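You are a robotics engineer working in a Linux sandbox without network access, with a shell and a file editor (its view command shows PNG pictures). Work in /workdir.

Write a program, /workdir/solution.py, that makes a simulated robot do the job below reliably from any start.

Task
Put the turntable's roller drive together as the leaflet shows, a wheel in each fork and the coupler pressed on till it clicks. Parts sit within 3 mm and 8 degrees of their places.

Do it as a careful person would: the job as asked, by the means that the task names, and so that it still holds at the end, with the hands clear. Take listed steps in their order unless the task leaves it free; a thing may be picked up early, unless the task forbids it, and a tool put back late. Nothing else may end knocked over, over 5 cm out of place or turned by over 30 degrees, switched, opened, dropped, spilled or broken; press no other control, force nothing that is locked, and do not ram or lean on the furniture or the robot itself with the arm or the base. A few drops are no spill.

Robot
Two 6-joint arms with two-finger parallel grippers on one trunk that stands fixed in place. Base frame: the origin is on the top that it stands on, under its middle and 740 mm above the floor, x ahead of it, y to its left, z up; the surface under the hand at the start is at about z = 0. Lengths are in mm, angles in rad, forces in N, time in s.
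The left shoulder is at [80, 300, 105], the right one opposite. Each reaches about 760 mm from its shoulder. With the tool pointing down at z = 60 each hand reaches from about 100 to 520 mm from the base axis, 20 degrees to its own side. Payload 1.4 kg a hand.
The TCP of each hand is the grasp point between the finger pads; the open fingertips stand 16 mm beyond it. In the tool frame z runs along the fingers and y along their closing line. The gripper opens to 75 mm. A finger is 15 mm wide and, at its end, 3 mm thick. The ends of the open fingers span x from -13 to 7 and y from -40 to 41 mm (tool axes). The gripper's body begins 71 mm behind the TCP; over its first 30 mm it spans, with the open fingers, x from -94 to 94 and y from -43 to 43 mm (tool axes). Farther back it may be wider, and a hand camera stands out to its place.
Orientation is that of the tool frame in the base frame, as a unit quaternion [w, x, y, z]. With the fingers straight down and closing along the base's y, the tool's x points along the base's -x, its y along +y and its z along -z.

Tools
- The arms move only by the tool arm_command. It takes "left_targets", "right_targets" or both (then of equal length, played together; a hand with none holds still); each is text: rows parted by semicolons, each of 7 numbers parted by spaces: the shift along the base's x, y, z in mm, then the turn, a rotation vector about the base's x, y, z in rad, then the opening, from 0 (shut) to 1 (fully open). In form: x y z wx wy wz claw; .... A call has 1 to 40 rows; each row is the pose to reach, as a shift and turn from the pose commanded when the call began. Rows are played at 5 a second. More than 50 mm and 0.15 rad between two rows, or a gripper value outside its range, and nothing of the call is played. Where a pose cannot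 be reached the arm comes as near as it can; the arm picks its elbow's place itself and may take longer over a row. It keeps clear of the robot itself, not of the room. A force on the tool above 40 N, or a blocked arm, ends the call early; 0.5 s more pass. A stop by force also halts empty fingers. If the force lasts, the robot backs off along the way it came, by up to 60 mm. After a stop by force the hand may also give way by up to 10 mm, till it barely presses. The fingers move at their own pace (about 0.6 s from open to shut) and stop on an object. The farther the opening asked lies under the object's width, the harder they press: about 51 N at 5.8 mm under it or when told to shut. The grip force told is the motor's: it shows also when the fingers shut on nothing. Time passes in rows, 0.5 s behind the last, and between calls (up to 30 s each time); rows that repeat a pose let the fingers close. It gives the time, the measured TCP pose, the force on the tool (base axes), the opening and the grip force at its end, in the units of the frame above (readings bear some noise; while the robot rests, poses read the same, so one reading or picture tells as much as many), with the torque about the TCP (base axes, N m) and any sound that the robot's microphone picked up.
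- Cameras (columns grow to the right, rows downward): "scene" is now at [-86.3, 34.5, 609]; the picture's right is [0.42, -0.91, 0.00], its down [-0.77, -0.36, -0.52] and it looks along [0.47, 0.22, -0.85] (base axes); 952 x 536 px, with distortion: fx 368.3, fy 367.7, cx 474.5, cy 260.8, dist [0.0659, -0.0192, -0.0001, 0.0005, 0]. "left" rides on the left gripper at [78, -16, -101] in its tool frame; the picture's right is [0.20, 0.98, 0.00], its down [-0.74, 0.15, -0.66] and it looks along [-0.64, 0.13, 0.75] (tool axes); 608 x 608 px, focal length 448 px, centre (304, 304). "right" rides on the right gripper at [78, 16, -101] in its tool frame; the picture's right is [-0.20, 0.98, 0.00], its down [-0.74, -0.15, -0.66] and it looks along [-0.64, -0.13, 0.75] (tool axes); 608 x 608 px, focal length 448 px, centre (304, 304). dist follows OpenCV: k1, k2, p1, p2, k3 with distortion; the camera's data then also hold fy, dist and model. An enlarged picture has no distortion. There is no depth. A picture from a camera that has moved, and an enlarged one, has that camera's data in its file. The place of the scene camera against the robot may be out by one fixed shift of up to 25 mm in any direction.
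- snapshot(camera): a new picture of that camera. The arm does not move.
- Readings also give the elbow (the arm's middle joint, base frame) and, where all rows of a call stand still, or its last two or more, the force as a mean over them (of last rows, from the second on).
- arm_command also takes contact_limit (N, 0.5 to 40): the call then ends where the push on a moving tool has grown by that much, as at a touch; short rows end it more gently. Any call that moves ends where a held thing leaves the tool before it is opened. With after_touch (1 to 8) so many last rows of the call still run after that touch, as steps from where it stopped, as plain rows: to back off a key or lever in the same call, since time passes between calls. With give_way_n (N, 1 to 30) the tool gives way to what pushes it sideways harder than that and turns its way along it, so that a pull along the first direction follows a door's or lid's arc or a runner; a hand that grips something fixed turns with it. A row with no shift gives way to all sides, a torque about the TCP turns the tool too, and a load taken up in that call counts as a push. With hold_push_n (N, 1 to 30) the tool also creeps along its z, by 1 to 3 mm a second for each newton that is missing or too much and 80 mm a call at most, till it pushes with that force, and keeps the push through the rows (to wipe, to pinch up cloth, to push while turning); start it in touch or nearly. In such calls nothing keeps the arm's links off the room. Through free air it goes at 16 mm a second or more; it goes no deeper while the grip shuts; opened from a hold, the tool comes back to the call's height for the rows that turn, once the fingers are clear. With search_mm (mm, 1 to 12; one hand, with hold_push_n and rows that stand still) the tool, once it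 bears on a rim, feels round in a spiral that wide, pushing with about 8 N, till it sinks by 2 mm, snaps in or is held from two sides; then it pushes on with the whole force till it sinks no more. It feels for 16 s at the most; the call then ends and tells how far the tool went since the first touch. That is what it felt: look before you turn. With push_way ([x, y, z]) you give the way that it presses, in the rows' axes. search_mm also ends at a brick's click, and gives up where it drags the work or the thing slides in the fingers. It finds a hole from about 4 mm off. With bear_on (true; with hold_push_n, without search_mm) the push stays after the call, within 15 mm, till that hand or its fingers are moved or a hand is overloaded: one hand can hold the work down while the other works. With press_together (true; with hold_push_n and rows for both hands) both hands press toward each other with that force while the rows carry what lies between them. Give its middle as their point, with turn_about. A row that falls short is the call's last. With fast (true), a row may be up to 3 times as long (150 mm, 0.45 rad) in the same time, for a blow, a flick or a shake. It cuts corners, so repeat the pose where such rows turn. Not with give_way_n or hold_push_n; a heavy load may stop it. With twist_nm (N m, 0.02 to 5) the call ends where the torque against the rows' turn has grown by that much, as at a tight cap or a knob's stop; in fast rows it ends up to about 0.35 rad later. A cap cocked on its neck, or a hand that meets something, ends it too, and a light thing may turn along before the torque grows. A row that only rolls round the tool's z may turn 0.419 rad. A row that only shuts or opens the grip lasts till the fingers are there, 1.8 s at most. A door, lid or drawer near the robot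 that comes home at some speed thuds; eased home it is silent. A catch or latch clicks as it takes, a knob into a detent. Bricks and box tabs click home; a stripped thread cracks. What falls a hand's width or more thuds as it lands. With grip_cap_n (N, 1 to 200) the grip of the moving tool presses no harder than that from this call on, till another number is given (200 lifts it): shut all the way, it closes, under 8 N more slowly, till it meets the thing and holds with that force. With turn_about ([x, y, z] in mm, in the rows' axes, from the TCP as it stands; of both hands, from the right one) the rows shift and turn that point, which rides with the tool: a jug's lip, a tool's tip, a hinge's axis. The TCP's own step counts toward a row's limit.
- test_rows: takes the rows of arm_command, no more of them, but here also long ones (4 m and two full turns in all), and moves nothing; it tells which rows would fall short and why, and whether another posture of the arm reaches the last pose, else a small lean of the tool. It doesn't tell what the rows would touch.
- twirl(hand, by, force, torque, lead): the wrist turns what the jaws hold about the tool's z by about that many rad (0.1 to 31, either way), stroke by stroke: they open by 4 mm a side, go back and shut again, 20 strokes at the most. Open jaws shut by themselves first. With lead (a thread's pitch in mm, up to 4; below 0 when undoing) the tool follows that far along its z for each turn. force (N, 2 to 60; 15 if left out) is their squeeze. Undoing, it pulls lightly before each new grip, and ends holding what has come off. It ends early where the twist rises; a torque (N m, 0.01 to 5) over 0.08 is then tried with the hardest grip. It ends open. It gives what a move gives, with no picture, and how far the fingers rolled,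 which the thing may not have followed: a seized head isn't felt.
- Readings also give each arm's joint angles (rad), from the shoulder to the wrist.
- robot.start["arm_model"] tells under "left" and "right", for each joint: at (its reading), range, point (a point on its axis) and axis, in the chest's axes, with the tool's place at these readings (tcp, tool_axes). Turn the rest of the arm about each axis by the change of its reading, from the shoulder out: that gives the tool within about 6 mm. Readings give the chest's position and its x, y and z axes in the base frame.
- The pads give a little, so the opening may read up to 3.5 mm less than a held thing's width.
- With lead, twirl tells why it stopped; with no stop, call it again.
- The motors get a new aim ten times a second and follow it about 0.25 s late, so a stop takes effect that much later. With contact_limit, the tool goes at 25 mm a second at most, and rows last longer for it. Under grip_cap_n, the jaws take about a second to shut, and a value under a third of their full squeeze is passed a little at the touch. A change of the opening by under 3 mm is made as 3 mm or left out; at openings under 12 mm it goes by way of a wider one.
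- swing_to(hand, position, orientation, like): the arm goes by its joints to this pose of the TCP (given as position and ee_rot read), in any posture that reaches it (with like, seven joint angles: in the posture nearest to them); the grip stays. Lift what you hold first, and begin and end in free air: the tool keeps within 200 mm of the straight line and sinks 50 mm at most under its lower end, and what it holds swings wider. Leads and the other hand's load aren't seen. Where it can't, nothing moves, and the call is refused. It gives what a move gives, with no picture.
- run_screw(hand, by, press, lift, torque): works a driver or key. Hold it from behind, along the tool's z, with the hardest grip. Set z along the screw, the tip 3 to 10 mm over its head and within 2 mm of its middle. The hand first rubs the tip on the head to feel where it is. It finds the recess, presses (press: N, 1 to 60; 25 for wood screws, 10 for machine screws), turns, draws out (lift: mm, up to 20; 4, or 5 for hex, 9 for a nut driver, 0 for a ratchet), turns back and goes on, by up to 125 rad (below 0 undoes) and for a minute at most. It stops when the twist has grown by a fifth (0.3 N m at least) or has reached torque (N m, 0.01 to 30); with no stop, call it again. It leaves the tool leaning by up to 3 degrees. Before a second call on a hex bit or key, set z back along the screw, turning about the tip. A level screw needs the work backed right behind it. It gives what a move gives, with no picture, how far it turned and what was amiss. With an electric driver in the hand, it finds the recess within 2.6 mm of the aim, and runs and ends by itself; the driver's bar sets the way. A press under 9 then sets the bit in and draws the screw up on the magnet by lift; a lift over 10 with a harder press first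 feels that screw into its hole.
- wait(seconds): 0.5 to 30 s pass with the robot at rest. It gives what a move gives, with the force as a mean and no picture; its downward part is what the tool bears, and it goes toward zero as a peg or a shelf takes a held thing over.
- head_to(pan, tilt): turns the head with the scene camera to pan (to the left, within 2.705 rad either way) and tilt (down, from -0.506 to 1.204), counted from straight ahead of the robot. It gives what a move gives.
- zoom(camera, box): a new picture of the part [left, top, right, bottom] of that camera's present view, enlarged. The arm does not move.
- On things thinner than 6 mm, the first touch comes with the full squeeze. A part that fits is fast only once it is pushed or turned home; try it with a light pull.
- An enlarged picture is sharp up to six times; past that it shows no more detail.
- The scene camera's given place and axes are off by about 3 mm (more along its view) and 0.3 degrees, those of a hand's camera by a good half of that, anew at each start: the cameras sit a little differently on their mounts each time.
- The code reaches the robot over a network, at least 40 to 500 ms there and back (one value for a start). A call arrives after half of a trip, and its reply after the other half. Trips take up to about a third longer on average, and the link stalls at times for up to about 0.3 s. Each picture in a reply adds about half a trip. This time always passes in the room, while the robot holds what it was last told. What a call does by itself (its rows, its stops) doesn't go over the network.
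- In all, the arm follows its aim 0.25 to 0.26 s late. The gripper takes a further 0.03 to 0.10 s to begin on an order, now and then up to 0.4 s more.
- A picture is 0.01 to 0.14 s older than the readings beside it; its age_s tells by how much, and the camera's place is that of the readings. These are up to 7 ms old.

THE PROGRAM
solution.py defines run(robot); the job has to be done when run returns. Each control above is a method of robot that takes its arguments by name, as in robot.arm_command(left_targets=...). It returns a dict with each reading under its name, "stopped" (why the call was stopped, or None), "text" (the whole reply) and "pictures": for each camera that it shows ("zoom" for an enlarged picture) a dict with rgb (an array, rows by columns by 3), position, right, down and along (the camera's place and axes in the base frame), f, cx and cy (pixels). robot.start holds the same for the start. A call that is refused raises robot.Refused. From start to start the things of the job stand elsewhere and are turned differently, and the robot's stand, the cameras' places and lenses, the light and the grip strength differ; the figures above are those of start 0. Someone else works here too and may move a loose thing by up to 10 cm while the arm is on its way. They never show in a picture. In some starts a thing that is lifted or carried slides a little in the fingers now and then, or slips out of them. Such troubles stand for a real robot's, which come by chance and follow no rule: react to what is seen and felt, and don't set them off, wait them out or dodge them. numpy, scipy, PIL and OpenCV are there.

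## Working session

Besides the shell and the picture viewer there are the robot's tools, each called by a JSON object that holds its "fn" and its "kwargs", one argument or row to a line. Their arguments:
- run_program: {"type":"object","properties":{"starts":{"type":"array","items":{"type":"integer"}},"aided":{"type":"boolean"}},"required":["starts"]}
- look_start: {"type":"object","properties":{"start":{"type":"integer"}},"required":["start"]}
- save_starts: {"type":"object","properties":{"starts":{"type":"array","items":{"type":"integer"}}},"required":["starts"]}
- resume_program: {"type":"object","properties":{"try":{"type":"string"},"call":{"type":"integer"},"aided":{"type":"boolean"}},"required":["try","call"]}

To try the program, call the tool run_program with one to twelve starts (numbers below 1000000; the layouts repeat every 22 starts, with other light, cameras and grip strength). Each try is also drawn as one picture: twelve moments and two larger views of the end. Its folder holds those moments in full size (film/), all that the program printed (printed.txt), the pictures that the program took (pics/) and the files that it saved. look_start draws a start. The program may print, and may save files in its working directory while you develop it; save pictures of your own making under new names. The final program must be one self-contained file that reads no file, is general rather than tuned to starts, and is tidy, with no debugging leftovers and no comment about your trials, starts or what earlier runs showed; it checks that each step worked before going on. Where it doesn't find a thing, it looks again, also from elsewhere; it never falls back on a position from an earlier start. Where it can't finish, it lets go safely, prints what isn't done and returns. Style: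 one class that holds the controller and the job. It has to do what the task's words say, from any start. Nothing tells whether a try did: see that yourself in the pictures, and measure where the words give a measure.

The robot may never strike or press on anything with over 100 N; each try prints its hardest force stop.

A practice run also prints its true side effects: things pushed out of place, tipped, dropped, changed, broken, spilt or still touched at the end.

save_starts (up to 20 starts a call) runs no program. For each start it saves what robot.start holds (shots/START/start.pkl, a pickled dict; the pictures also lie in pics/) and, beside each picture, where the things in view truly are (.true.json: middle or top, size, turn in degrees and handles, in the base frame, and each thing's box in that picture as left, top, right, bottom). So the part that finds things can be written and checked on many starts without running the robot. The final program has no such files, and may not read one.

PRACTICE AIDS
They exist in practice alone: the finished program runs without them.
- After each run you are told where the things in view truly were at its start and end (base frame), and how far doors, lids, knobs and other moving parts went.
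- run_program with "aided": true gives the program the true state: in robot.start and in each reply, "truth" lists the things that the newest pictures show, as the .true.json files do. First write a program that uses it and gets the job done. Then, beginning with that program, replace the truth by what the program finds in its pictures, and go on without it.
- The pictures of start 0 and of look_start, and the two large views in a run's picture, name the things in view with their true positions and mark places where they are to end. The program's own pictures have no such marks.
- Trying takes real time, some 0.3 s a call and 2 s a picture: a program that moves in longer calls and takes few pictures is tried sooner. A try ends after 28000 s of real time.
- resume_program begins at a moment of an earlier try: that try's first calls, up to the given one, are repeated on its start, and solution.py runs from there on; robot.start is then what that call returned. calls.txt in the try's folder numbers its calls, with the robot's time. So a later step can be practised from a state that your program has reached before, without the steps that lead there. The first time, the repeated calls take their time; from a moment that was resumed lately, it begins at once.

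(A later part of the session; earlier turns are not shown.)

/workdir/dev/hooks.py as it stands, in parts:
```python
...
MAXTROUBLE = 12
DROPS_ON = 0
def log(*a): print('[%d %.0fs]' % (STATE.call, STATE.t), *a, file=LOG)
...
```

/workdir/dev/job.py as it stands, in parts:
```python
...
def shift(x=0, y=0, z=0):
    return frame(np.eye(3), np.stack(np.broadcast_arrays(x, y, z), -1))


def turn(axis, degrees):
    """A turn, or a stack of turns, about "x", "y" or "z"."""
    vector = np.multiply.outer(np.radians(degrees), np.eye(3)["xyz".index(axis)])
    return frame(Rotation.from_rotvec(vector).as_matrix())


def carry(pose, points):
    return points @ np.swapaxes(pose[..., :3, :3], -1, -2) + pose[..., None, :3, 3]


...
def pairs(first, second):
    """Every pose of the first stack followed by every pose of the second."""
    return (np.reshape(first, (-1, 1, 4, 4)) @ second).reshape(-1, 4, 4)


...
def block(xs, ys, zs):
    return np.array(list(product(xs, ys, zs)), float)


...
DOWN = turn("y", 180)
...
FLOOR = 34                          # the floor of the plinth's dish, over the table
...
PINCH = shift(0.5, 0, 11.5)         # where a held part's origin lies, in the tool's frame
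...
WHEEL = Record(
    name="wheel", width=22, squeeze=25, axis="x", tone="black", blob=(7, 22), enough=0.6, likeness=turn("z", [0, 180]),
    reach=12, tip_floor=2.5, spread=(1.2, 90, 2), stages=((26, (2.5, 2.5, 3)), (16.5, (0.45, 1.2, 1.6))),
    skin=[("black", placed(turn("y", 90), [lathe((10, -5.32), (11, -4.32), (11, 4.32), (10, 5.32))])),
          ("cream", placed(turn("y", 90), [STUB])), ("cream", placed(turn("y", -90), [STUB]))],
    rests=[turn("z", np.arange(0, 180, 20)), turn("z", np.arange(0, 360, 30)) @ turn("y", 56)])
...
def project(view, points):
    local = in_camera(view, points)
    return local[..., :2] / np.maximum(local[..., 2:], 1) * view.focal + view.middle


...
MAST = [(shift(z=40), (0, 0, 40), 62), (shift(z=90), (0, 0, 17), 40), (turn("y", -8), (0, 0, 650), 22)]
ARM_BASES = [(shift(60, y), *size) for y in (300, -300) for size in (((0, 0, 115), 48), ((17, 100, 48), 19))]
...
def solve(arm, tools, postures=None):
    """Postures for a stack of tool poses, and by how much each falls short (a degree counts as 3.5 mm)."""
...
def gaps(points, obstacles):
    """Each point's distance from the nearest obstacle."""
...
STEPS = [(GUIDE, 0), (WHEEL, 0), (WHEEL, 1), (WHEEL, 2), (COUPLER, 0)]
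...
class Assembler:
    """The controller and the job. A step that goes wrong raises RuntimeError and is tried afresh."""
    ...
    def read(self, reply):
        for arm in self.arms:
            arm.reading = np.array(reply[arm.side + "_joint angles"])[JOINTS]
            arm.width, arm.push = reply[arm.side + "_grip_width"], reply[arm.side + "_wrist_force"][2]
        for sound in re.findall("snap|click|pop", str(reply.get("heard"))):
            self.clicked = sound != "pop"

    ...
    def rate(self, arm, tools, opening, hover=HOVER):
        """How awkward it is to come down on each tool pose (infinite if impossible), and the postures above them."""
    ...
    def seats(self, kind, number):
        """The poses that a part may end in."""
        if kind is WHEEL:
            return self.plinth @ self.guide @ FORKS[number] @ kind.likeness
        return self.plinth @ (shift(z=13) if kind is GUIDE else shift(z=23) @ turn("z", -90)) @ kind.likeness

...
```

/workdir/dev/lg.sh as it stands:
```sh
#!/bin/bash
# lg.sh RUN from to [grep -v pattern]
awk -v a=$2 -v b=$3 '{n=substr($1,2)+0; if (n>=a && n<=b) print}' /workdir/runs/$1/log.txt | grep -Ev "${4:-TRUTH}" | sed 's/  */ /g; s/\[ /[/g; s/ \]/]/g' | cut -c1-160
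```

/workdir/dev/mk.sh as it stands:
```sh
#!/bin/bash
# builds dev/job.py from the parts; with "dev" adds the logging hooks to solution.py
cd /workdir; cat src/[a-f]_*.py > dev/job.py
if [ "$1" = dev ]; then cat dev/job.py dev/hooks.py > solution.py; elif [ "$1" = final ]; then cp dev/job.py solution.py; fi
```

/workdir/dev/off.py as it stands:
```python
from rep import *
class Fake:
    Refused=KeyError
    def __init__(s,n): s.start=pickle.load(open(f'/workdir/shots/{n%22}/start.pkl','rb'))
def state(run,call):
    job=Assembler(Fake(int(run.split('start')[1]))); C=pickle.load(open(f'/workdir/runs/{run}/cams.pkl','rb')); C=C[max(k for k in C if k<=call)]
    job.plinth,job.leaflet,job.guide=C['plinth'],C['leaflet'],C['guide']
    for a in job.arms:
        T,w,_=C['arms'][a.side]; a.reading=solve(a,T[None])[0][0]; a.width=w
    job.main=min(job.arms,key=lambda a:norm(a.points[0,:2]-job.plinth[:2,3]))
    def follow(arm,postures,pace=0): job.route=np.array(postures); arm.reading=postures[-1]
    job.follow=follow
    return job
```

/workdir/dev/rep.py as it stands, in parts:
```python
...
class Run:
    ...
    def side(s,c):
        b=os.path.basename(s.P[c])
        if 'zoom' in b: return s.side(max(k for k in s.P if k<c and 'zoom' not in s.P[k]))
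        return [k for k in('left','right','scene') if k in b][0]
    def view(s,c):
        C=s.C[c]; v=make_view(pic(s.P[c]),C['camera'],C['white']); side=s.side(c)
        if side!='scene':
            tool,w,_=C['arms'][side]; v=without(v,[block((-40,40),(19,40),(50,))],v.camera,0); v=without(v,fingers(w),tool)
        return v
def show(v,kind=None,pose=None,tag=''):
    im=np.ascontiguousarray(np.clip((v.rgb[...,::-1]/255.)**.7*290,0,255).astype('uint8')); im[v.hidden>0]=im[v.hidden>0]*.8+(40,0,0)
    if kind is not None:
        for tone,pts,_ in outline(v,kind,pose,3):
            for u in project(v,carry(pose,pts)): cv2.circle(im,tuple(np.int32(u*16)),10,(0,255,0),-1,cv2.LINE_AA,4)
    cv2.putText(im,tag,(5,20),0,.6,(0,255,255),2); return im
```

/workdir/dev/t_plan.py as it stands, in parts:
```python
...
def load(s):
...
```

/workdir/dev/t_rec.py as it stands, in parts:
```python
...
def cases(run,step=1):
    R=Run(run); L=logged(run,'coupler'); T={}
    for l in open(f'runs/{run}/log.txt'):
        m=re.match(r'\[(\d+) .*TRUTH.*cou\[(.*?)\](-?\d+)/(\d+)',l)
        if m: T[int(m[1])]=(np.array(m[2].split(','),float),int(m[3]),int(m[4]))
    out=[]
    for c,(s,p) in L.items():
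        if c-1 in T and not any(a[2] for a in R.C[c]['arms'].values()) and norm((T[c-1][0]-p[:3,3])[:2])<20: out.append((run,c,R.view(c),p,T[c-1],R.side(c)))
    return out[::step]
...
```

```bash
cd /workdir; . dev/env; dev/lg.sh 031_start124 0 530 'XXX' | grep "TRUTH\|held\|set_down\|visit\|pick\|TROUBLE\|PRESSED\|END\|SEATED" | sed 's/TRUTH.*cou/TRUTH cou/; s/ moved.*//; s/ q .*//' | awk '$3!="TRUTH" || $4$5$6!=t {print} $3=="TRUTH"{t=$4$5$6}' | cut -c1-100 | head -70; grep -n "DROP\|TROUBLE" runs/027_start131/log.txt | cut -c1-130; grep SEATED runs/027_start131/log.txt | grep -v NOT
```

```text
[10 499s] TRUTH cou[341, 151, 46]178/161
[14 511s] visit left lean 0
[22 517s] pick left coupler 
[25 531s] visit left lean 3
[29 537s] visit left lean 6
[39 547s] held [1.35 0.01 12.19] [28.69 -163.03 -2.74] skew 165.4
[39 547s] set_down left
[41 549s] TRUTH cou[341, 152, 87]179/162
[43 551s] TRUTH cou[342, 152, 87]179/162
[45 559s] visit left lean 38
[53 572s] TRUTH cou[382, 398, 9]-90/180
[54 572s] pick left coupler 
[57 583s] visit left lean 45
[61 588s] visit left lean 46
[84 612s] held [0.92 0.21 9.59] [-149.31 -44.09 63.73] skew 134.0
[84 612s] set_down left
[86 614s] TRUTH cou[383, 399, 49]-90/179
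[90 625s] visit left lean 37
[98 639s] TRUTH cou[315, 502, 17]-123/90
[103 644s] pick left coupler 
[106 654s] visit left lean 44
[110 659s] visit left lean 44
[118 666s] held [-0.14 0.21 10.41] [-57. -15.28 142.04] skew 43.9
[118 666s] set_down left
[120 668s] TRUTH cou[315, 502, 58]-124/90
[125 682s] visit left lean 29
[133 695s] TRUTH cou[377, 446, 9]-59/0
[136 698s] pick left coupler 
[139 708s] visit left lean 25
[143 716s] visit left lean 2
[147 719s] visit left lean 2
[157 729s] held [0.74 0.06 11.22] [-0.01 -0.06 -60.09] skew 0.1
[159 737s] visit left lean 0
[160 737s] TRUTH cou[354, 201, 108]-93/1
[161 737s] held [0.77 0.05 11.14] [-0.21 0.02 -59.97] skew 0.2
[163 739s] TRUTH cou[353, 202, 83]-93/1
[164 739s] held [0.81 0.01 11.11] [-0.25 0.01 -60.] skew 0.2
[168 744s] TRUTH cou[352, 203, 72]-93/2
[169 744s] held [0.8 0.01 11.12] [-0.28 -0.02 -60.05] skew 0.3
[172 748s] TRUTH cou[352, 202, 72]-93/2
[173 748s] held [0.81 0. 11.11] [-0.28 -0.03 -60.14] skew 0.3
[176 752s] TRUTH cou[353, 203, 72]-93/1
[177 752s] held [0.85 0.02 11.05] [-0.43 -0.01 -60.22] skew 0.4
[191 775s] PRESSED True F -1.1
[195 782s] visit left lean 0
[196 782s] TRUTH cou[353, 203, 60]-93/0
[197 782s] SEATED wheel 0 guide h-1.0
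[199 788s] visit left lean 0
[201 788s] SEATED wheel 1 guide h-0.8
[203 798s] visit left lean 0
[205 798s] SEATED wheel 2 guide h-0.9
[209 808s] END real 438 s, cpu 45
77:[68 91s] DROP TROUBLE roller guide [346.85 425.86  94.5 ] plinth [304.67 330.65]
79:[70 96s] !! TROUBLE in grip the roller guide slipped out of the fingers
88:[75 102s] TROUBLE NOT SEATED roller guide 0 guide h0.0
95:[79 109s] TROUBLE NOT SEATED roller guide 0 guide h0.0
203:[141 188s] DROP TROUBLE wheel [280.27  43.91  57.32] plinth [311.83 327.19]
205:[143 192s] !! TROUBLE in grip the wheel slipped out of the fingers
216:[149 200s] TROUBLE NOT SEATED wheel 0 guide h0.1
224:[153 207s] TROUBLE NOT SEATED wheel 0 guide h0.1
378:[251 337s] DROP TROUBLE wheel [284.69 325.78  85.16] plinth [314.22 328.52]
380:[253 341s] !! TROUBLE in grip the wheel slipped out of the fingers
391:[259 346s] TROUBLE NOT SEATED wheel 1 guide h-0.4
399:[263 353s] TROUBLE NOT SEATED wheel 1 guide h-0.6
427:[280 377s] !! TROUBLE in descend something is in the way of the left hand
455:[294 391s] !! TROUBLE in descend something is in the way of the left hand
488:[311 406s] !! TROUBLE in descend something is in the way of the left hand
518:[325 419s] !! TROUBLE in descend something is in the way of the left hand
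557:[349 459s] !! TROUBLE in descend something is in the way of the left hand
589:[369 495s] !! TROUBLE in descend something is in the way of the left hand
793:[510 637s] !! TROUBLE in visit the left arm has no clear posture for its next step
981:[630 802s] DROP TROUBLE coupler [226.73 151.17  68.76] plinth [311.79 323.87]
983:[632 805s] !! TROUBLE in grip the coupler slipped out of the fingers
[116 153s] SEATED roller guide 0 guide h0.1
[206 273s] SEATED wheel 0 guide h-0.3
[463 631s] SEATED wheel 1 guide h-0.5
[610 780s] SEATED wheel 2 guide h-0.7
[681 860s] SEATED wheel 0 guide h-0.8
[685 867s] SEATED wheel 1 guide h-0.8
[689 876s] SEATED wheel 2 guide h-0.7
```

```bash
cd /workdir; . dev/env; echo "dict(start=131, seated=[('roller guide',0),('wheel',0)])" > dev/resume.txt; dev/lg.sh 027_start131 490 530 'follow|fit|bias' | cut -c1-140 | head -50; dev/lg.sh 027_start134 255 275 'follow|fit|bias' | cut -c1-140| head -40
```

```text
[490 637s] NOT ALLOWED 28 36 [1.51 -0.1 2.29 1.24 1.81 1.13]
[491 637s] NOT ALLOWED 28 36 [1.24 0.13 2.2 1.25 1.49 0.6]
[492 637s] NOT ALLOWED 28 36 [1.02 0.15 2.25 1.22 1.25 0.24]
[493 637s] NOT ALLOWED 28 36 [1.28 -0.03 2.28 1.15 1.49 0.34]
[494 637s] NOT ALLOWED 28 36 [1.45 0.19 2.13 1.31 1.68 0.59]
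[495 637s] NOT ALLOWED 28 36 [1.08 0.31 2.15 1.31 1.33 0.33]
[496 637s] NOT ALLOWED 28 36 [1.58 -0.02 2.25 1.21 1.77 0.68]
[497 637s] NOT ALLOWED 28 36 [1.31 0.31 2.09 1.35 1.52 0.41]
[498 637s] NOT ALLOWED 30 36 [1.57 -0.24 2.48 0.93 1.72 0.38]
[499 637s] NOT ALLOWED 28 36 [1.41 -0.04 2.26 1.25 1.7 1.06]
[500 637s] NOT ALLOWED 28 36 [1.05 -0.02 2.32 1.14 1.22 -0.]
[501 637s] NOT ALLOWED 28 36 [1.25 0.1 2.21 1.22 1.46 0.29]
[502 637s] NOT ALLOWED 28 36 [1.44 -0.29 2.4 1.04 1.57 0.25]
[503 637s] NOT ALLOWED 28 36 [0.93 0.27 2.21 1.28 1.14 0.]
[504 637s] NOT ALLOWED 28 36 [1.25 0.11 2.2 1.3 1.54 0.91]
[505 637s] NOT ALLOWED 28 36 [1.21 0.36 2.08 1.35 1.41 0.22]
[506 637s] NOT ALLOWED 28 36 [1.51 0.08 2.19 1.26 1.72 0.63]
[507 637s] NOT ALLOWED 28 36 [1.58 -0.14 2.31 1.31 1.4 -1.68]
[508 637s] NOT ALLOWED 28 36 [1.16 0.03 2.27 1.17 1.33 0.17]
[509 637s] NOT ALLOWED 24 36 [1.81 -0.4 2.28 1.25 1.93 0.25]
[510 637s] NOT ALLOWED 29 36 [1.81 -0.34 2.49 0.99 1.93 0.56]
[510 637s] !! TROUBLE in visit the left arm has no clear posture for its next step
[510 637s] withdraw
[510 637s] fetch wheel 
[510 637s] find wheel
[511 637s] TRUTH pli[289, 331, 30]92/0 gui[281, 344, 42]32/0 whe[247, 398, 45]-58/54 whe[52, 158, 11]-38/0 whe[369, 333, 45]2/18 cou[136, 11
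[517 637s] park right 15
[519 660s] TRUTH pli[289, 331, 30]92/0 gui[281, 344, 42]32/0 whe[247, 398, 45]-58/54 whe[52, 158, 11]-38/0 whe[369, 333, 45]2/18 cou[136, 11
[522 660s] park right
[522 660s] bother left 190.7
[522 660s] bother right 146.1
[522 660s] park left
[524 668s] pick right wheel 
[524 668s] calibrate right
[525 668s] TRUTH pli[289, 331, 30]92/0 gui[281, 344, 42]32/0 whe[247, 398, 45]-58/54 whe[52, 158, 11]-38/0 whe[369, 333, 45]2/18 cou[136, 11
[527 670s] grip right 35 -> 35.1 0.1
[529 677s] visit right lean 19 q [1.49 0.36 1.65 0.79 1.64 1.86]
[530 677s] TRUTH pli[289, 331, 30]92/0 gui[281, 344, 42]32/0 whe[247, 398, 45]-58/54 whe[52, 158, 11]-38/0 whe[369, 333, 45]2/18 cou[136, 11
[256 312s] visit right lean 0 q [-0.58 0.42 1.53 1.19 1.57 -0.06]
[256 312s] descend right 
[257 312s] AIM [0.28 -0.03 47.88] [0.07 0.18 0.36]
[259 313s] AIM [-1.11 0.05 24.37] [-0.35 -0.48 0.02]
[262 318s] ease r err [0.41 0.35 -0.04] dq [1. -1. 1. 0. -2. -3.] trim [1. -2. 2. -1. 0. -1.] F [0.2, 0.5, 0.0]
[263 318s] AIM [-0.67 1.61 -1.01] [0.21 0.19 0.42]
[264 320s] grip right 0 -> 20.8 21.1
[266 322s] held [1.51 -0.08 10.68] [0.04 0. -179.83] skew 0.3
[266 322s] insert wheel 2
[267 322s] NOT ALLOWED 31 36 [0.37 -0.31 2.39 1.07 1.57 -0.38]
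[267 322s] !! TROUBLE in visit the right arm has no clear posture for its next step
[267 322s] withdraw
[268 324s] set_down right
[270 325s] TRUTH pli[265, -218, 30]73/0 gui[254, -229, 42]134/0 whe[336, -492, 97]-30/18 whe[246, -140, 45]-75/0 whe[343, -240, 45]164/0 cou
[272 327s] TRUTH pli[265, -218, 30]73/0 gui[254, -229, 42]134/0 whe[336, -492, 98]-30/18 whe[246, -140, 45]-75/0 whe[343, -240, 45]164/0
[274 329s] visit right lean 0 q [-0.58 0.45 1.52 1.17 1.57 -0.06]
```

{"fn": "resume_program", "kwargs": {
  "try": "027_start131",
  "call": 253,
  "aided": true
}}

```text
start 131: the program ran to its end; ended at 708 s after 301 calls; force stops 0; side effects: none; picture: runs/032_start131/film.png
truly, at the start (base frame, mm): turntable plinth middle [289.0, 331.0, 30.0], turned 92.0 degrees; roller guide middle [310.0, 643.0, 8.0], turned 97.0 degrees; turntable wheel middle [163.0, -15.0, 11.0], turned -128.0 degrees; turntable wheel middle [52.0, 158.0, 11.0], turned -38.0 degrees; turntable wheel middle [310.0, 166.0, 11.0], turned -76.0 degrees; drive coupler middle [136.0, 114.0, 9.0], turned 156.0 degrees; leaflet middle [554.0, 338.0, 133.0], turned -97.0 degrees; wheel rest middle [232.0, 15.0, 4.0], turned -90.0 degrees
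truly, at the end (base frame, mm): turntable plinth middle [289.0, 331.0, 30.0], turned 92.0 degrees; roller guide middle [281.0, 344.0, 42.0], turned 32.0 degrees; turntable wheel middle [247.0, 399.0, 45.0], turned -58.0 degrees; turntable wheel middle [251.0, 260.0, 45.0], turned 62.0 degrees; turntable wheel middle [369.0, 332.0, 45.0], turned 2.0 degrees; drive coupler middle [289.0, 331.0, 60.0], turned 152.0 degrees; wheel rest middle [233.0, 16.0, 4.0], turned -90.0 degrees; leaflet middle [554.0, 338.0, 133.0], turned -97.0 degrees
Trying again, as the left arm has no clear posture for its next step.
```

```bash
cd /workdir; . dev/env; dev/lg.sh 027_start134 267 335 'follow|fit|bias|AIM|ease|TRUTH|grip' | cut -c1-140| head -40; grep -l "no clear posture" runs/02[2-7]_*/printed.txt
```

```text
[267 322s] NOT ALLOWED 31 36 [0.37 -0.31 2.39 1.07 1.57 -0.38]
[267 322s] !! TROUBLE in visit the right arm has no clear posture for its next step
[267 322s] withdraw
[268 324s] set_down right
[274 329s] visit right lean 0 q [-0.58 0.45 1.52 1.17 1.57 -0.06]
[278 334s] inspect wheel 2
[280 340s] visit right lean 0 q [0.37 -0.35 2.15 1.35 1.57 -0.38]
[280 340s] check wheel 2
[282 340s] TROUBLE NOT SEATED wheel 2 guide h1.3
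[284 346s] visit right lean 0 q [0.01 -0.4 2.17 1.36 1.57 0.82]
[284 346s] check wheel 2
[286 346s] TROUBLE NOT SEATED wheel 2 guide h1.5
[286 346s] fetch wheel 
[286 346s] find wheel
[291 346s] park left
[291 346s] bother left inf
[291 346s] bother right 23.6
[291 346s] pick right wheel 
[294 359s] visit right lean 10 q [-0.68 0.45 1.48 1.24 1.4 -0.17]
[298 361s] visit right lean 10 q [-0.66 0.46 1.47 1.24 1.4 -0.14]
[298 361s] descend right 
[311 374s] held [-0.16 -0.06 10.9] [0.1 -0. 179.8] skew 0.4
[311 374s] insert wheel 2
[313 380s] visit right lean 0 q [0.34 -0.35 2.18 1.3 1.57 -0.4]
[313 380s] descend right 
[315 380s] held [-0.3 -0.1 11.14] [0.05 -0. 179.87] skew 0.3
[316 382s] DROP TROUBLE wheel [200.12 -266.08 71.49] plinth [257.65 -211.72]
[318 385s] withdraw
[320 387s] inspect wheel 2
[322 389s] visit right lean 0 q [0.36 -0.35 2.13 1.34 1.57 -0.4]
[322 389s] check wheel 2
[324 389s] TROUBLE NOT SEATED wheel 2 guide h1.1
[326 395s] visit right lean 0 q [0. -0.4 2.17 1.36 1.57 0.82]
[326 395s] check wheel 2
[328 395s] TROUBLE NOT SEATED wheel 2 guide h1.2
[328 395s] fetch wheel 
[328 395s] find wheel
[330 395s] park left
[330 395s] bother left inf
[330 395s] bother right 117.7
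runs/022_start2/printed.txt
runs/024_start18/printed.txt
runs/024_start21/printed.txt
runs/024_start43/printed.txt
runs/025_start21/printed.txt
runs/025_start43/printed.txt
runs/027_start124/printed.txt
runs/027_start131/printed.txt
runs/027_start134/printed.txt
```

```bash
cd /workdir; . dev/env; ls runs/026_start112; python - <<'EOF'
import re,glob,json,numpy as np
seen=set()
for f in sorted(glob.glob('runs/0[12]*_start*/log.txt')):
    P=re.findall(r'TRUTH pli\[(.*?)\](-?\d+)',open(f).read())
    if not P: continue
    a,b=[np.array(p[0].split(','),float)[:2] for p in (P[0],P[-1])]; n=int(f.split('start')[1].split('/')[0])
    if np.linalg.norm(a-b)>8 and n not in seen: seen.add(n); print(n,n%22,a,b,P[0][1],P[-1][1])
for n in range(22):
    t=json.load(open(f'shots/{n}/pics/000_scene.true.json')); t=t['things'] if isinstance(t,dict) else t
    p=[x for x in t if 'plinth' in x['name']]
    if p:
        c=np.array(p[0]['centre'][:2]); print(n,c,int(np.linalg.norm(c-(80,300*np.sign(c[1])))),end=' | ')
EOF
```

```text
calls.txt
film
film.png
pics
printed.txt
solution.py
6 6 [ 319. -170.] [ 286. -120.] -47 -46
1 1 [323. 360.] [237. 364.] -80 -80
0 [242. 268.] 165 | 1 [323. 360.] 250 | 2 [ 265. -218.] 202 | 3 [315. 259.] 238 | 4 [295. 224.] 228 | 5 [278. 264.] 201 | 6 [ 319. -170.] 272 | 7 [329. 248.] 254 | 8 [241. 236.] 173 | 9 [332. 201.] 270 | 10 [ 302. -223.] 234 | 11 [296. 248.] 222 | 12 [341. 291.] 261 | 13 [317. 285.] 237 | 14 [353. 203.] 289 | 15 [278. 327.] 199 | 16 [302. 268.] 224 | 17 [341. 122.] 315 | 18 [263. 278.] 184 | 19 [267. 170.] 227 | 20 [235. 281.] 156 | 21 [289. 331.] 211 | 
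```

```bash
cd /workdir; . dev/env; cat > dev/t_mv.py <<'EOF'
from off import *
rng=np.random.default_rng(0); tot=[]
for n in range(22):
    job=Assembler(Fake(n)); t=json.load(open(f'shots/{n}/pics/000_scene.true.json')); t=t['things'] if isinstance(t,dict) else t
    p=[x for x in t if 'plinth' in x['name']][0]; out=[]
    for a in job.arms:
        spot = shift(*a.points[0, :2]) @ turn("z", [15 * np.sign(a.points[0, 1])]) @ shift(170, 0, 125); a.reading=solve(a, spot @ DOWN)[0][0]
    for k in range(13):
        d=(0,0) if k==0 else rng.uniform(50,100)*np.array([np.cos(k*np.pi/6),np.sin(k*np.pi/6)])
        c=np.array(p['centre'][:2])+d; h=(p['yaw']+45)%90-45
        job.plinth=shift(*c,FLOOR)@turn('z',h); arm=job.main=min(job.arms,key=lambda a:norm(a.points[0,:2]-c))
        if gaps(carry(job.plinth,block(np.linspace(-115,115,12),np.linspace(-115,115,12),(0,))),ARM_BASES+MAST).min()<1: out.append('.'); continue
        code=0
        for kind,num in STEPS:
            S=job.seats(kind,num)
            if np.isfinite(job.rate(arm,S@DOWN@inv(PINCH),kind.width)[0]).any() and kind is WHEEL: continue
            H=pairs(turn(kind.axis,np.arange(0,360,10) if kind is not WHEEL else [-10,0,10]),turn('y',[-15,-7.5,0,7.5,15]))
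            code=max(code,(1 if kind is WHEEL else 0) if np.isfinite(job.rate(arm,pairs(S,H)@DOWN@inv(PINCH),kind.width)[0]).any() else 2)
        out.append(str(code)); tot.append(code)
    print(n,p['centre'][:2],p['yaw'],' '.join(out))
print(np.bincount(tot))
EOF
python dev/t_mv.py
```

```text
0 [242.0, 268.0] 91.0 0 0 0 0 . . . . . 0 0 0 0
1 [323.0, 360.0] -80.0 0 1 0 0 0 0 0 0 0 0 0 1 1
2 [265.0, -218.0] 73.0 0 0 0 1 . . . . . 0 0 0 0
3 [315.0, 259.0] -98.0 0 0 0 0 0 0 0 0 0 0 0 0 1
4 [295.0, 224.0] -91.0 0 0 0 0 0 . 0 0 0 0 0 0 0
5 [278.0, 264.0] 87.0 0 0 0 0 0 . . 0 0 0 0 0 0
6 [319.0, -170.0] -47.0 0 1 1 1 0 0 . . 0 0 0 1 1
7 [329.0, 248.0] -78.0 0 1 0 0 0 0 0 0 0 0 1 1 1
8 [241.0, 236.0] 177.0 0 0 0 0 . . . . . 0 0 0 0
9 [332.0, 201.0] -97.0 0 0 0 0 0 0 0 0 0 0 1 1 1
10 [302.0, -223.0] 140.0 0 0 0 0 0 . . . 0 0 0 0 0
11 [296.0, 248.0] 8.0 0 0 0 0 0 . . . 0 0 0 0 0
12 [341.0, 291.0] 95.0 0 1 1 0 0 0 0 0 0 0 1 1 1
13 [317.0, 285.0] -92.0 0 1 0 0 0 0 0 0 0 0 0 0 1
14 [353.0, 203.0] -93.0 0 1 1 0 0 0 0 0 0 1 1 1 1
15 [278.0, 327.0] -88.0 0 0 0 0 0 . . . 0 0 0 0 0
16 [302.0, 268.0] -83.0 0 0 0 0 0 0 . . 0 0 0 0 0
17 [341.0, 122.0] 88.0 0 1 1 0 0 0 0 0 0 1 1 1 1
18 [263.0, 278.0] -106.0 0 0 0 0 . . . . 0 0 0 0 0
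19 [267.0, 170.0] -90.0 0 0 0 0 0 . . 0 0 0 0 0 1
20 [235.0, 281.0] -90.0 0 0 0 0 . . . . . 0 0 0 0
21 [289.0, 331.0] 92.0 0 0 0 0 0 . 0 . 0 0 0 0 0
[205  37]
```

```bash
cd /workdir; . dev/env; sed -i 's/^DROPS_ON = 0/DROPS_ON = 4/' dev/hooks.py; dev/mk.sh dev
```

```text
(no output)
```

{"fn": "run_program", "kwargs": {
  "starts": [125,132,133,135,136,137,139,140,141,142,143,144],
  "aided": true
}}

```text
start 125: the program ran to its end; ended at 584 s after 399 calls; force stops 0; side effects: none; picture: runs/033_start125/film.png
truly, at the start (base frame, mm): turntable plinth middle [278.0, 327.0, 30.0], turned -88.0 degrees; roller guide middle [343.0, 609.0, 8.0], turned 135.0 degrees; turntable wheel middle [375.0, 165.0, 11.0], turned 157.0 degrees; turntable wheel middle [433.0, 94.0, 11.0], turned -58.0 degrees; turntable wheel middle [133.0, -36.0, 11.0], turned -52.0 degrees; drive coupler middle [171.0, 91.0, 9.0], turned -59.0 degrees; leaflet middle [595.0, 418.0, 133.0], turned -90.0 degrees; wheel rest middle [232.0, 15.0, 4.0], turned -90.0 degrees
truly, at the end (base frame, mm): turntable plinth middle [278.0, 327.0, 30.0], turned -88.0 degrees; roller guide middle [270.0, 341.0, 42.0], turned 28.0 degrees; turntable wheel middle [358.0, 323.0, 45.0], turned 178.0 degrees; turntable wheel middle [236.0, 258.0, 45.0], turned 58.0 degrees; turntable wheel middle [241.0, 398.0, 45.0], turned -62.0 degrees; drive coupler middle [278.0, 327.0, 60.0], turned 32.0 degrees; wheel rest middle [232.0, 15.0, 4.0], turned -90.0 degrees; leaflet middle [595.0, 418.0, 133.0], turned -90.0 degrees
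Trying again, as the roller guide slipped out of the fingers.
Trying again, as the wheel slipped out of the fingers.
Trying again, as the wheel slipped out of the fingers.
Trying again, as the coupler slipped out of the fingers.

start 132: the program ran to its end; ended at 459 s after 385 calls; force stops 0; side effects: none; picture: runs/033_start132/film.png
truly, at the start (base frame, mm): turntable plinth middle [242.0, 268.0, 30.0], turned 91.0 degrees; roller guide middle [229.0, 569.0, 8.0], turned -133.0 degrees; turntable wheel middle [317.0, 15.0, 11.0], turned -171.0 degrees; turntable wheel middle [315.0, 70.0, 11.0], turned 103.0 degrees; turntable wheel middle [104.0, 40.0, 11.0], turned -72.0 degrees; drive coupler middle [-15.0, 126.0, 9.0], turned 73.0 degrees; leaflet middle [514.0, 340.0, 133.0], turned -100.0 degrees; wheel rest middle [182.0, -35.0, 4.0], turned -90.0 degrees
truly, at the end (base frame, mm): turntable plinth middle [242.0, 268.0, 30.0], turned 91.0 degrees; roller guide middle [234.0, 253.0, 42.0], turned 152.0 degrees; turntable wheel middle [322.0, 269.0, 45.0], turned -178.0 degrees; turntable wheel middle [200.0, 335.0, 45.0], turned 122.0 degrees; turntable wheel middle [205.0, 196.0, 45.0], turned -118.0 degrees; drive coupler middle [242.0, 268.0, 60.0], turned 151.0 degrees; wheel rest middle [182.0, -35.0, 4.0], turned -90.0 degrees; leaflet middle [514.0, 340.0, 133.0], turned -100.0 degrees
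Trying again, as the roller guide is no longer where it was seen.
Trying again, as the roller guide slipped out of the fingers.
Trying again, as the wheel slipped out of the fingers.

start 133: the program ran to its end; ended at 640 s after 561 calls; force stops 0; side effects: none; picture: runs/033_start133/film.png
truly, at the start (base frame, mm): turntable plinth middle [323.0, 360.0, 30.0], turned -80.0 degrees; roller guide middle [353.0, 619.0, 8.0], turned 25.0 degrees; turntable wheel middle [308.0, 21.0, 11.0], turned 44.0 degrees; turntable wheel middle [206.0, 163.0, 11.0], turned -41.0 degrees; drive coupler middle [394.0, 78.0, 9.0], turned 179.0 degrees; wheel rest middle [232.0, 15.0, 4.0], turned -90.0 degrees
truly, at the end (base frame, mm): turntable plinth middle [323.0, 360.0, 30.0], turned -80.0 degrees; roller guide middle [312.0, 373.0, 42.0], turned 41.0 degrees; turntable wheel middle [402.0, 375.0, 45.0], turned 10.0 degrees; turntable wheel middle [296.0, 285.0, 45.0], turned 71.0 degrees; turntable wheel middle [271.0, 421.0, 45.0], turned -49.0 degrees; drive coupler middle [323.0, 360.0, 60.0], turned -80.0 degrees; wheel rest middle [232.0, 15.0, 4.0], turned -90.0 degrees; leaflet middle [589.0, 344.0, 133.0], turned -89.0 degrees
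Trying again, as the roller guide slipped out of the fingers.
Trying again, as the wheel slipped out of the fingers.
Trying again, as the coupler slipped out of the fingers.

start 135: the program ran to its end; ended at 748 s after 492 calls; force stops 0; side effects: none; picture: runs/033_start135/film.png
truly, at the start (base frame, mm): turntable plinth middle [315.0, 259.0, 30.0], turned -98.0 degrees; roller guide middle [247.0, 548.0, 8.0], turned 101.0 degrees; turntable wheel middle [88.0, 36.0, 11.0], turned 41.0 degrees; turntable wheel middle [373.0, -129.0, 11.0], turned -4.0 degrees; turntable wheel middle [255.0, 60.0, 11.0], turned -4.0 degrees; drive coupler middle [285.0, -46.0, 9.0], turned -101.0 degrees; leaflet middle [588.0, 300.0, 133.0], turned -90.0 degrees; wheel rest middle [232.0, -85.0, 4.0], turned -90.0 degrees
truly, at the end (base frame, mm): turntable plinth middle [315.0, 259.0, 30.0], turned -98.0 degrees; roller guide middle [309.0, 274.0, 42.0], turned 22.0 degrees; turntable wheel middle [265.0, 196.0, 45.0], turned 52.0 degrees; turntable wheel middle [394.0, 248.0, 45.0], turned -8.0 degrees; turntable wheel middle [286.0, 334.0, 45.0], turned -68.0 degrees; drive coupler middle [315.0, 259.0, 60.0], turned -98.0 degrees; wheel rest middle [232.0, -85.0, 4.0], turned -90.0 degrees; leaflet middle [588.0, 300.0, 133.0], turned -90.0 degrees
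Trying again, as the wheel slipped out of the fingers.
Trying again, as something is in the way of the left hand.
Trying again, as the wheel slipped out of the fingers.
Trying again, as something is in the way of the left hand.
Trying again, as the coupler slipped out of the fingers.

start 136: the program ran to its end; ended at 465 s after 388 calls; force stops 0; side effects: none; picture: runs/033_start136/film.png
truly, at the start (base frame, mm): turntable plinth middle [295.0, 224.0, 30.0], turned -91.0 degrees; roller guide middle [124.0, 484.0, 8.0], turned 60.0 degrees; turntable wheel middle [103.0, 102.0, 11.0], turned 63.0 degrees; turntable wheel middle [164.0, 70.0, 11.0], turned 124.0 degrees; turntable wheel middle [435.0, 77.0, 11.0], turned -61.0 degrees; drive coupler middle [434.0, -180.0, 9.0], turned 116.0 degrees; leaflet middle [596.0, 154.0, 133.0], turned -89.0 degrees; wheel rest middle [232.0, -85.0, 4.0], turned -90.0 degrees
truly, at the end (base frame, mm): turntable plinth middle [295.0, 224.0, 30.0], turned -91.0 degrees; roller guide middle [287.0, 238.0, 42.0], turned 31.0 degrees; turntable wheel middle [375.0, 224.0, 45.0], turned -179.0 degrees; turntable wheel middle [255.0, 154.0, 45.0], turned 60.0 degrees; turntable wheel middle [254.0, 293.0, 45.0], turned -59.0 degrees; drive coupler middle [295.0, 224.0, 60.0], turned 149.0 degrees; wheel rest middle [232.0, -85.0, 4.0], turned -90.0 degrees
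Trying again, as the roller guide slipped out of the fingers.
Trying again, as the coupler slipped out of the fingers.

start 137: the program ran to its end; ended at 422 s after 347 calls; force stops 0; side effects: none; picture: runs/033_start137/film.png
truly, at the start (base frame, mm): turntable plinth middle [278.0, 264.0, 30.0], turned 87.0 degrees; roller guide middle [264.0, 528.0, 8.0], turned -142.0 degrees; turntable wheel middle [281.0, -205.0, 11.0], turned 130.0 degrees; turntable wheel middle [149.0, 54.0, 11.0], turned 37.0 degrees; turntable wheel middle [329.0, 37.0, 11.0], turned 174.0 degrees; drive coupler middle [278.0, 67.0, 9.0], turned -93.0 degrees; leaflet middle [595.0, 199.0, 133.0], turned -91.0 degrees; wheel rest middle [232.0, -85.0, 4.0], turned -90.0 degrees
truly, at the end (base frame, mm): turntable plinth middle [278.0, 264.0, 30.0], turned 87.0 degrees; roller guide middle [295.0, 262.0, 42.0], turned -92.0 degrees; turntable wheel middle [241.0, 334.0, 45.0], turned 117.0 degrees; turntable wheel middle [236.0, 195.0, 45.0], turned 58.0 degrees; turntable wheel middle [358.0, 260.0, 45.0], turned 177.0 degrees; drive coupler middle [278.0, 264.0, 60.0], turned 26.0 degrees; wheel rest middle [232.0, -85.0, 4.0], turned -90.0 degrees
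Trying again, as the coupler slipped out of the fingers.

start 139: the program ran to its end; ended at 421 s after 365 calls; force stops 0; side effects: none; picture: runs/033_start139/film.png
truly, at the start (base frame, mm): turntable plinth middle [329.0, 248.0, 30.0], turned -78.0 degrees; roller guide middle [351.0, 542.0, 8.0], turned 4.0 degrees; turntable wheel middle [221.0, 79.0, 11.0], turned 59.0 degrees; turntable wheel middle [292.0, -165.0, 11.0], turned 35.0 degrees; turntable wheel middle [331.0, 82.0, 11.0], turned -20.0 degrees; drive coupler middle [331.0, -38.0, 9.0], turned -6.0 degrees; leaflet middle [600.0, 214.0, 133.0], turned -89.0 degrees; wheel rest middle [232.0, -85.0, 4.0], turned -90.0 degrees
truly, at the end (base frame, mm): turntable plinth middle [329.0, 248.0, 30.0], turned -78.0 degrees; roller guide middle [345.0, 252.0, 42.0], turned -78.0 degrees; turntable wheel middle [276.0, 308.0, 45.0], turned 132.0 degrees; turntable wheel middle [303.0, 173.0, 45.0], turned 72.0 degrees; turntable wheel middle [407.0, 265.0, 45.0], turned 12.0 degrees; drive coupler middle [329.0, 248.0, 60.0], turned 41.0 degrees; wheel rest middle [232.0, -85.0, 4.0], turned -90.0 degrees
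Trying again, as the wheel slipped out of the fingers.
Trying again, as the coupler slipped out of the fingers.

start 140: the program ran to its end; ended at 476 s after 335 calls; force stops 0; side effects: none; picture: runs/033_start140/film.png
truly, at the start (base frame, mm): turntable plinth middle [241.0, 236.0, 30.0], turned 177.0 degrees; roller guide middle [201.0, 563.0, 8.0], turned -32.0 degrees; turntable wheel middle [83.0, 94.0, 11.0], turned -25.0 degrees; turntable wheel middle [122.0, -3.0, 11.0], turned 12.0 degrees; turntable wheel middle [330.0, 0.0, 11.0], turned -1.0 degrees; drive coupler middle [-41.0, 96.0, 9.0], turned -141.0 degrees; leaflet middle [551.0, 288.0, 133.0], turned -89.0 degrees; wheel rest middle [182.0, -35.0, 4.0], turned -90.0 degrees
truly, at the end (base frame, mm): turntable plinth middle [241.0, 236.0, 30.0], turned 177.0 degrees; roller guide middle [257.0, 236.0, 42.0], turned -92.0 degrees; turntable wheel middle [198.0, 168.0, 45.0], turned -121.0 degrees; turntable wheel middle [204.0, 307.0, 45.0], turned -62.0 degrees; turntable wheel middle [321.0, 233.0, 45.0], turned -2.0 degrees; drive coupler middle [241.0, 236.0, 60.0], turned 27.0 degrees; wheel rest middle [182.0, -35.0, 4.0], turned -90.0 degrees; leaflet middle [551.0, 288.0, 133.0], turned -89.0 degrees
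Trying again, as the roller guide slipped out of the fingers.

start 141: the program ran to its end; ended at 572 s after 374 calls; force stops 0; side effects: none; picture: runs/033_start141/film.png
truly, at the start (base frame, mm): turntable plinth middle [332.0, 201.0, 30.0], turned -97.0 degrees; roller guide middle [263.0, 525.0, 8.0], turned 59.0 degrees; turntable wheel middle [80.0, 146.0, 11.0], turned 11.0 degrees; turntable wheel middle [141.0, 8.0, 11.0], turned 12.0 degrees; turntable wheel middle [430.0, -50.0, 11.0], turned 177.0 degrees; drive coupler middle [105.0, 81.0, 9.0], turned -34.0 degrees; leaflet middle [587.0, 248.0, 133.0], turned -86.0 degrees; wheel rest middle [232.0, -85.0, 4.0], turned -90.0 degrees
truly, at the end (base frame, mm): turntable plinth middle [340.0, 249.0, 30.0], turned -97.0 degrees; roller guide middle [333.0, 264.0, 42.0], turned 23.0 degrees; turntable wheel middle [291.0, 185.0, 45.0], turned 53.0 degrees; turntable wheel middle [309.0, 323.0, 45.0], turned -67.0 degrees; turntable wheel middle [420.0, 239.0, 45.0], turned 173.0 degrees; drive coupler middle [340.0, 249.0, 60.0], turned 23.0 degrees; wheel rest middle [232.0, -85.0, 4.0], turned -90.0 degrees; leaflet middle [587.0, 248.0, 133.0], turned -86.0 degrees
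Trying again, as the roller guide slipped out of the fingers.
Trying again, as the roller guide is no longer where it was seen.
Trying again, as the coupler slipped out of the fingers.

start 142: the program ran to its end; ended at 665 s after 431 calls; force stops 0; side effects: none; picture: runs/033_start142/film.png
truly, at the start (base frame, mm): turntable plinth middle [302.0, -223.0, 30.0], turned 140.0 degrees; roller guide middle [183.0, 51.0, 8.0], turned 65.0 degrees; turntable wheel middle [588.0, -367.0, 11.0], turned 175.0 degrees; turntable wheel middle [436.0, -321.0, 11.0], turned 177.0 degrees; turntable wheel middle [417.0, -569.0, 11.0], turned 100.0 degrees; drive coupler middle [648.0, -404.0, 9.0], turned 73.0 degrees; leaflet middle [570.0, -93.0, 133.0], turned -54.0 degrees; wheel rest middle [507.0, -462.0, 4.0], turned -45.0 degrees
truly, at the end (base frame, mm): turntable plinth middle [302.0, -223.0, 30.0], turned 140.0 degrees; roller guide middle [312.0, -211.0, 42.0], turned -41.0 degrees; turntable wheel middle [222.0, -209.0, 45.0], turned 169.0 degrees; turntable wheel middle [353.0, -162.0, 45.0], turned -131.0 degrees; turntable wheel middle [328.0, -298.0, 45.0], turned -71.0 degrees; drive coupler middle [302.0, -223.0, 60.0], turned 81.0 degrees; wheel rest middle [507.0, -462.0, 4.0], turned -45.0 degrees
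Trying again, as the wheel slipped out of the fingers.
Trying again, as the wheel slipped out of the fingers.

start 143: the program ran to its end; ended at 445 s after 374 calls; force stops 0; side effects: none; picture: runs/033_start143/film.png
truly, at the start (base frame, mm): turntable plinth middle [296.0, 248.0, 30.0], turned 8.0 degrees; roller guide middle [259.0, 500.0, 8.0], turned -27.0 degrees; turntable wheel middle [457.0, 67.0, 11.0], turned 143.0 degrees; turntable wheel middle [340.0, 67.0, 11.0], turned 175.0 degrees; turntable wheel middle [327.0, -1.0, 11.0], turned -154.0 degrees; drive coupler middle [152.0, 77.0, 9.0], turned -177.0 degrees; leaflet middle [552.0, 380.0, 133.0], turned -94.0 degrees; wheel rest middle [232.0, 15.0, 4.0], turned -90.0 degrees
truly, at the end (base frame, mm): turntable plinth middle [296.0, 248.0, 30.0], turned 8.0 degrees; roller guide middle [312.0, 251.0, 42.0], turned -81.0 degrees; turntable wheel middle [267.0, 175.0, 45.0], turned 68.0 degrees; turntable wheel middle [246.0, 311.0, 45.0], turned 129.0 degrees; turntable wheel middle [375.0, 260.0, 45.0], turned 8.0 degrees; drive coupler middle [296.0, 248.0, 60.0], turned 157.0 degrees; leaflet middle [552.0, 380.0, 133.0], turned -94.0 degrees; wheel rest middle [232.0, 15.0, 4.0], turned -90.0 degrees
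Trying again, as the wheel slipped out of the fingers.
Trying again, as the wheel slipped out of the fingers.
Trying again, as the coupler slipped out of the fingers.

start 144: the program ran to its end; ended at 2511 s after 1695 calls; force stops 0; side effects: none; picture: runs/033_start144/film.png
truly, at the start (base frame, mm): turntable plinth middle [341.0, 291.0, 30.0], turned 95.0 degrees; roller guide middle [232.0, 621.0, 8.0], turned -51.0 degrees; turntable wheel middle [131.0, -41.0, 11.0], turned -161.0 degrees; turntable wheel middle [347.0, 94.0, 11.0], turned 175.0 degrees; turntable wheel middle [118.0, 86.0, 11.0], turned 154.0 degrees; drive coupler middle [340.0, 26.0, 9.0], turned 63.0 degrees; leaflet middle [591.0, 382.0, 133.0], turned -89.0 degrees; wheel rest middle [232.0, 15.0, 4.0], turned -90.0 degrees
truly, at the end (base frame, mm): turntable plinth middle [362.0, 327.0, 30.0], turned 95.0 degrees; roller guide middle [379.0, 329.0, 42.0], turned -84.0 degrees; turntable wheel middle [442.0, 335.0, 45.0], turned -174.0 degrees; drive coupler middle [340.0, 26.0, 9.0], turned 63.0 degrees; leaflet middle [591.0, 382.0, 133.0], turned -89.0 degrees; wheel rest middle [232.0, 15.0, 4.0], turned -90.0 degrees
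Trying again, as the roller guide slipped out of the fingers.
Trying again, as the roller guide is no longer where it was seen.
Trying again, as the wheel slipped out of the fingers.
Trying again, as the wheel slipped out of the fingers.
Trying again, as no loose wheel is to be seen.
Trying again, as the wheel is no longer where it was seen.
Trying again, as no loose wheel is to be seen.
Trying again, as no loose wheel is to be seen.
dev stop
```

```bash
cd /workdir; . dev/env; grep -n "DROP\|!! TROUBLE\|SEATED" runs/033_start144/log.txt | cut -c1-140 | head -30; grep TRUTH runs/033_start144/log.txt | awk '{$1="";$2="";print}' | grep -o "whe\[[^]]*\][-0-9/]*" | sed 's/\/.*//' | uniq | sort | uniq -c | sort -k1,1nr | head -12; for n in 132 141 135; do echo == $n; grep "DROP\|!! TROUBLE" runs/033_start$n/log.txt | cut -c1-140; done
```

```text
80:[74 130s] DROP TROUBLE roller guide [376.49 343.84  95.95] plinth [374.22 333.21]
82:[76 135s] !! TROUBLE in grip the roller guide slipped out of the fingers
91:[81 142s] TROUBLE NOT SEATED roller guide 0 guide h0.0
98:[85 151s] TROUBLE NOT SEATED roller guide 0 guide h0.0
119:[115 195s] !! TROUBLE in pick the roller guide is no longer where it was seen
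291:[297 442s] SEATED roller guide 0 guide h-0.1
328:[321 483s] DROP TROUBLE wheel [420.71 178.27  81.48] plinth [380.08 334.68]
330:[323 487s] !! TROUBLE in grip the wheel slipped out of the fingers
342:[330 502s] TROUBLE NOT SEATED wheel 0 guide h-0.1
353:[337 509s] TROUBLE NOT SEATED wheel 0 guide h-0.1
399:[368 559s] DROP TROUBLE wheel [457.27 337.04  97.47] plinth [377.91 332.12]
401:[370 563s] !! TROUBLE in grip the wheel slipped out of the fingers
411:[376 577s] TROUBLE NOT SEATED wheel 0 guide h-0.0
419:[380 583s] TROUBLE NOT SEATED wheel 0 guide h-0.0
536:[448 696s] SEATED wheel 0 guide h0.2
622:[493 771s] SEATED wheel 1 guide h1.3
1006:[763 1123s] !! TROUBLE in find no loose wheel is to be seen
1320:[1005 1422s] !! TROUBLE in pick the wheel is no longer where it was seen
1468:[1101 1562s] !! TROUBLE in visit the left arm has no clear posture for its next step
1488:[1114 1579s] !! TROUBLE in visit the left arm has no clear posture for its next step
1506:[1127 1597s] !! TROUBLE in visit the left arm has no clear posture for its next step
1630:[1226 1758s] !! TROUBLE in visit the left arm has no clear posture for its next step
1631:[1226 1758s] !! TROUBLE in find no loose wheel is to be seen
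1958:[1458 2143s] !! TROUBLE in find no loose wheel is to be seen
2272:[1695 2511s] !! TROUBLE in find no loose wheel is to be seen
    103 whe[442, 335, 45]-174
    101 whe[314, 392, 45]126
     58 whe[118, 86, 11]154
     48 whe[131, -41, 11]-161
     38 whe[347, 94, 11]175
     18 whe[484, 353, 11]-164
      7 whe[441, 335, 45]-175
      5 whe[401, 173, 11]178
      1 whe[315, 392, 63]125
      1 whe[315, 393, 72]126
      1 whe[316, 392, 63]125
      1 whe[317, 394, 97]126
== 132
[45 45s] !! TROUBLE in pick the roller guide is no longer where it was seen
[69 75s] DROP TROUBLE roller guide [335.26 543.39  57.59] plinth [244.26 264.15]
[71 79s] !! TROUBLE in grip the roller guide slipped out of the fingers
[194 224s] DROP TROUBLE wheel [335.15  61.98  68.5 ] plinth [248.25 267.76]
[196 228s] !! TROUBLE in grip the wheel slipped out of the fingers
== 141
[69 113s] DROP TROUBLE roller guide [337.04 272.21  95.05] plinth [335.56 249.54]
[71 117s] !! TROUBLE in grip the roller guide slipped out of the fingers
[108 169s] !! TROUBLE in pick the roller guide is no longer where it was seen
[307 468s] DROP TROUBLE coupler [99.94 81.94 38.4 ] plinth [333.87 251.78]
[309 472s] !! TROUBLE in grip the coupler slipped out of the fingers
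== 135
[152 237s] DROP TROUBLE wheel [323.34 105.11  66.57] plinth [319.04 268.51]
[154 240s] !! TROUBLE in grip the wheel slipped out of the fingers
[179 280s] !! TROUBLE in descend something is in the way of the left hand
[211 324s] DROP TROUBLE wheel [330.02  96.74  68.87] plinth [317.26 266.53]
[213 328s] !! TROUBLE in grip the wheel slipped out of the fingers
[240 371s] !! TROUBLE in descend something is in the way of the left hand
[429 642s] DROP TROUBLE coupler [336.62  70.4   64.37] plinth [311.53 269.31]
[431 645s] !! TROUBLE in grip the coupler slipped out of the fingers
```

```bash
cd /workdir; . dev/env; grep "TRUTH.*whe\[484" runs/033_start144/log.txt | awk '{printf "%s ", $1}'; echo; dev/lg.sh 033_start144 985 1010 'follow|bias|TRUTH' | cut -c1-140 | tail -22; python - <<'EOF'
from rep import *
import re
R=Run('033_start144')
cs=[int(l[1:].split()[0]) for l in open('runs/033_start144/log.txt') if re.search(r'TRUTH.*whe\[484',l)]
ims=[]
for c in cs:
    v=R.view(c); u=project(v,np.array([484.,353,11]))
    im=show(v,tag='%d %s'%(c,R.side(c))); cv2.circle(im,tuple(np.int32(u)),45,(0,0,255),2)
    ims.append(cv2.resize(im,(400,400)))
ims=ims[:15]
while len(ims)%5: ims.append(ims[0]*0)
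cv2.imwrite('dev/a.png',np.vstack([np.hstack(ims[i:i+5]) for i in range(0,len(ims),5)]))
EOF
```

```text
[375 [379 [381 [389 [666 [674 [682 [690 [887 [895 [1162 [1169 [1342 [1347 [1558 [1566 [1575 [1580 
[996 1402s] pick left wheel 
[997 1408s] grip left 35 -> 34.9 0.1
[1000 1422s] visit left lean 35 q [-0.76 0.01 2.1 0.48 1.3 -0.2]
[1003 1422s] fit wheel 0.29 [276.49 463.6 86.19] h-15.3 t[-46.72 -26.26] moved [-140.98 3.44 81.51] [9.56 -56.91 1.71]
[1003 1422s] fit wheel 0.30 [382.34 461. 24.8] h-24.9 t[-51.08 -18.25] moved [-19.42 0.71 12.14] [5.59 -55.14 -7.11]
[1003 1422s] fit wheel 0.32 [274.72 463.65 87.25] h-15.6 t[-51.15 0.24] moved [-137.77 3.45 79.91] [8.53 -61.2 -26.85]
[1004 1422s] fit wheel 0.28 [290.78 463.82 81.27] h-19.4 t[52.92 1.55] moved [-146.79 0.53 68.96] [-7.57 11.38 -2.31]
[1004 1422s] fit wheel 0.33 [288.38 463.81 81.95] h-41.1 t[56.2 5.64] moved [-144.75 0.49 67.32] [-10.71 23.74 1.82]
[1004 1422s] fit wheel 0.38 [285.78 463.11 84.96] h-145.4 t[37.45 -43.31] moved [-167.33 -0.06 79.58] [9.17 39.15 -23.44]
[1004 1422s] fit wheel 0.49 [288.66 463.25 83.25] h-138.4 t[21.83 -52.58] moved [-169.64 0.11 80.19] [9.37 31.67 -42.78]
[1005 1422s] !! TROUBLE in pick the wheel is no longer where it was seen
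[1005 1422s] withdraw
[1006 1430s] fetch wheel 
[1006 1430s] find wheel
[1008 1430s] fit wheel 0.27 [452.5 557.04 30.51] h179.8 t[-50.55 -4.84] moved [-25.36 -14.13 14.13] [2.56 -6.3 4.12]
[1008 1430s] fit wheel 0.28 [453.2 557.36 30.14] h179.9 t[-50.51 5.28] moved [-44.89 -24.69 24.39] [-2.69 -6.28 -4.56]
[1009 1430s] fit wheel 0.45 [501.08 469.48 12.14] h179.7 t[-49.96 -10.24] moved [-17.14 -0.01 9.16] [5.38 -6.37 8.78]
[1009 1430s] fit wheel 0.47 [500.66 469.23 12.35] h179.7 t[-47.74 -19.42] moved [-13.16 0.07 7.03] [10.29 -6.25 16.95]
[1009 1430s] fit wheel 0.47 [500.8 469.4 12.29] h179.7 t[-40.79 34.05] moved [6.11 0.81 -2.39] [-19.28 -1.08 -1.69]
[1010 1430s] fit wheel 0.44 [500.71 511.21 12.17] h180.0 t[-50.24 -8.38] moved [-12.23 -1.87 6.78] [4.32 -6.4 7.22]
[1010 1430s] fit wheel 0.45 [500.7 511.72 12.18] h179.9 t[-50.34 -7.48] moved [-17.33 -3.02 9.09] [3.86 -6.39 6.43]
[1010 1430s] fit wheel 0.46 [500.35 511.68 12.39] h179.9 t[-40.37 34.8] moved [-4.65 -1.82 2.38] [-19.78 -1.13 -2.51]
```

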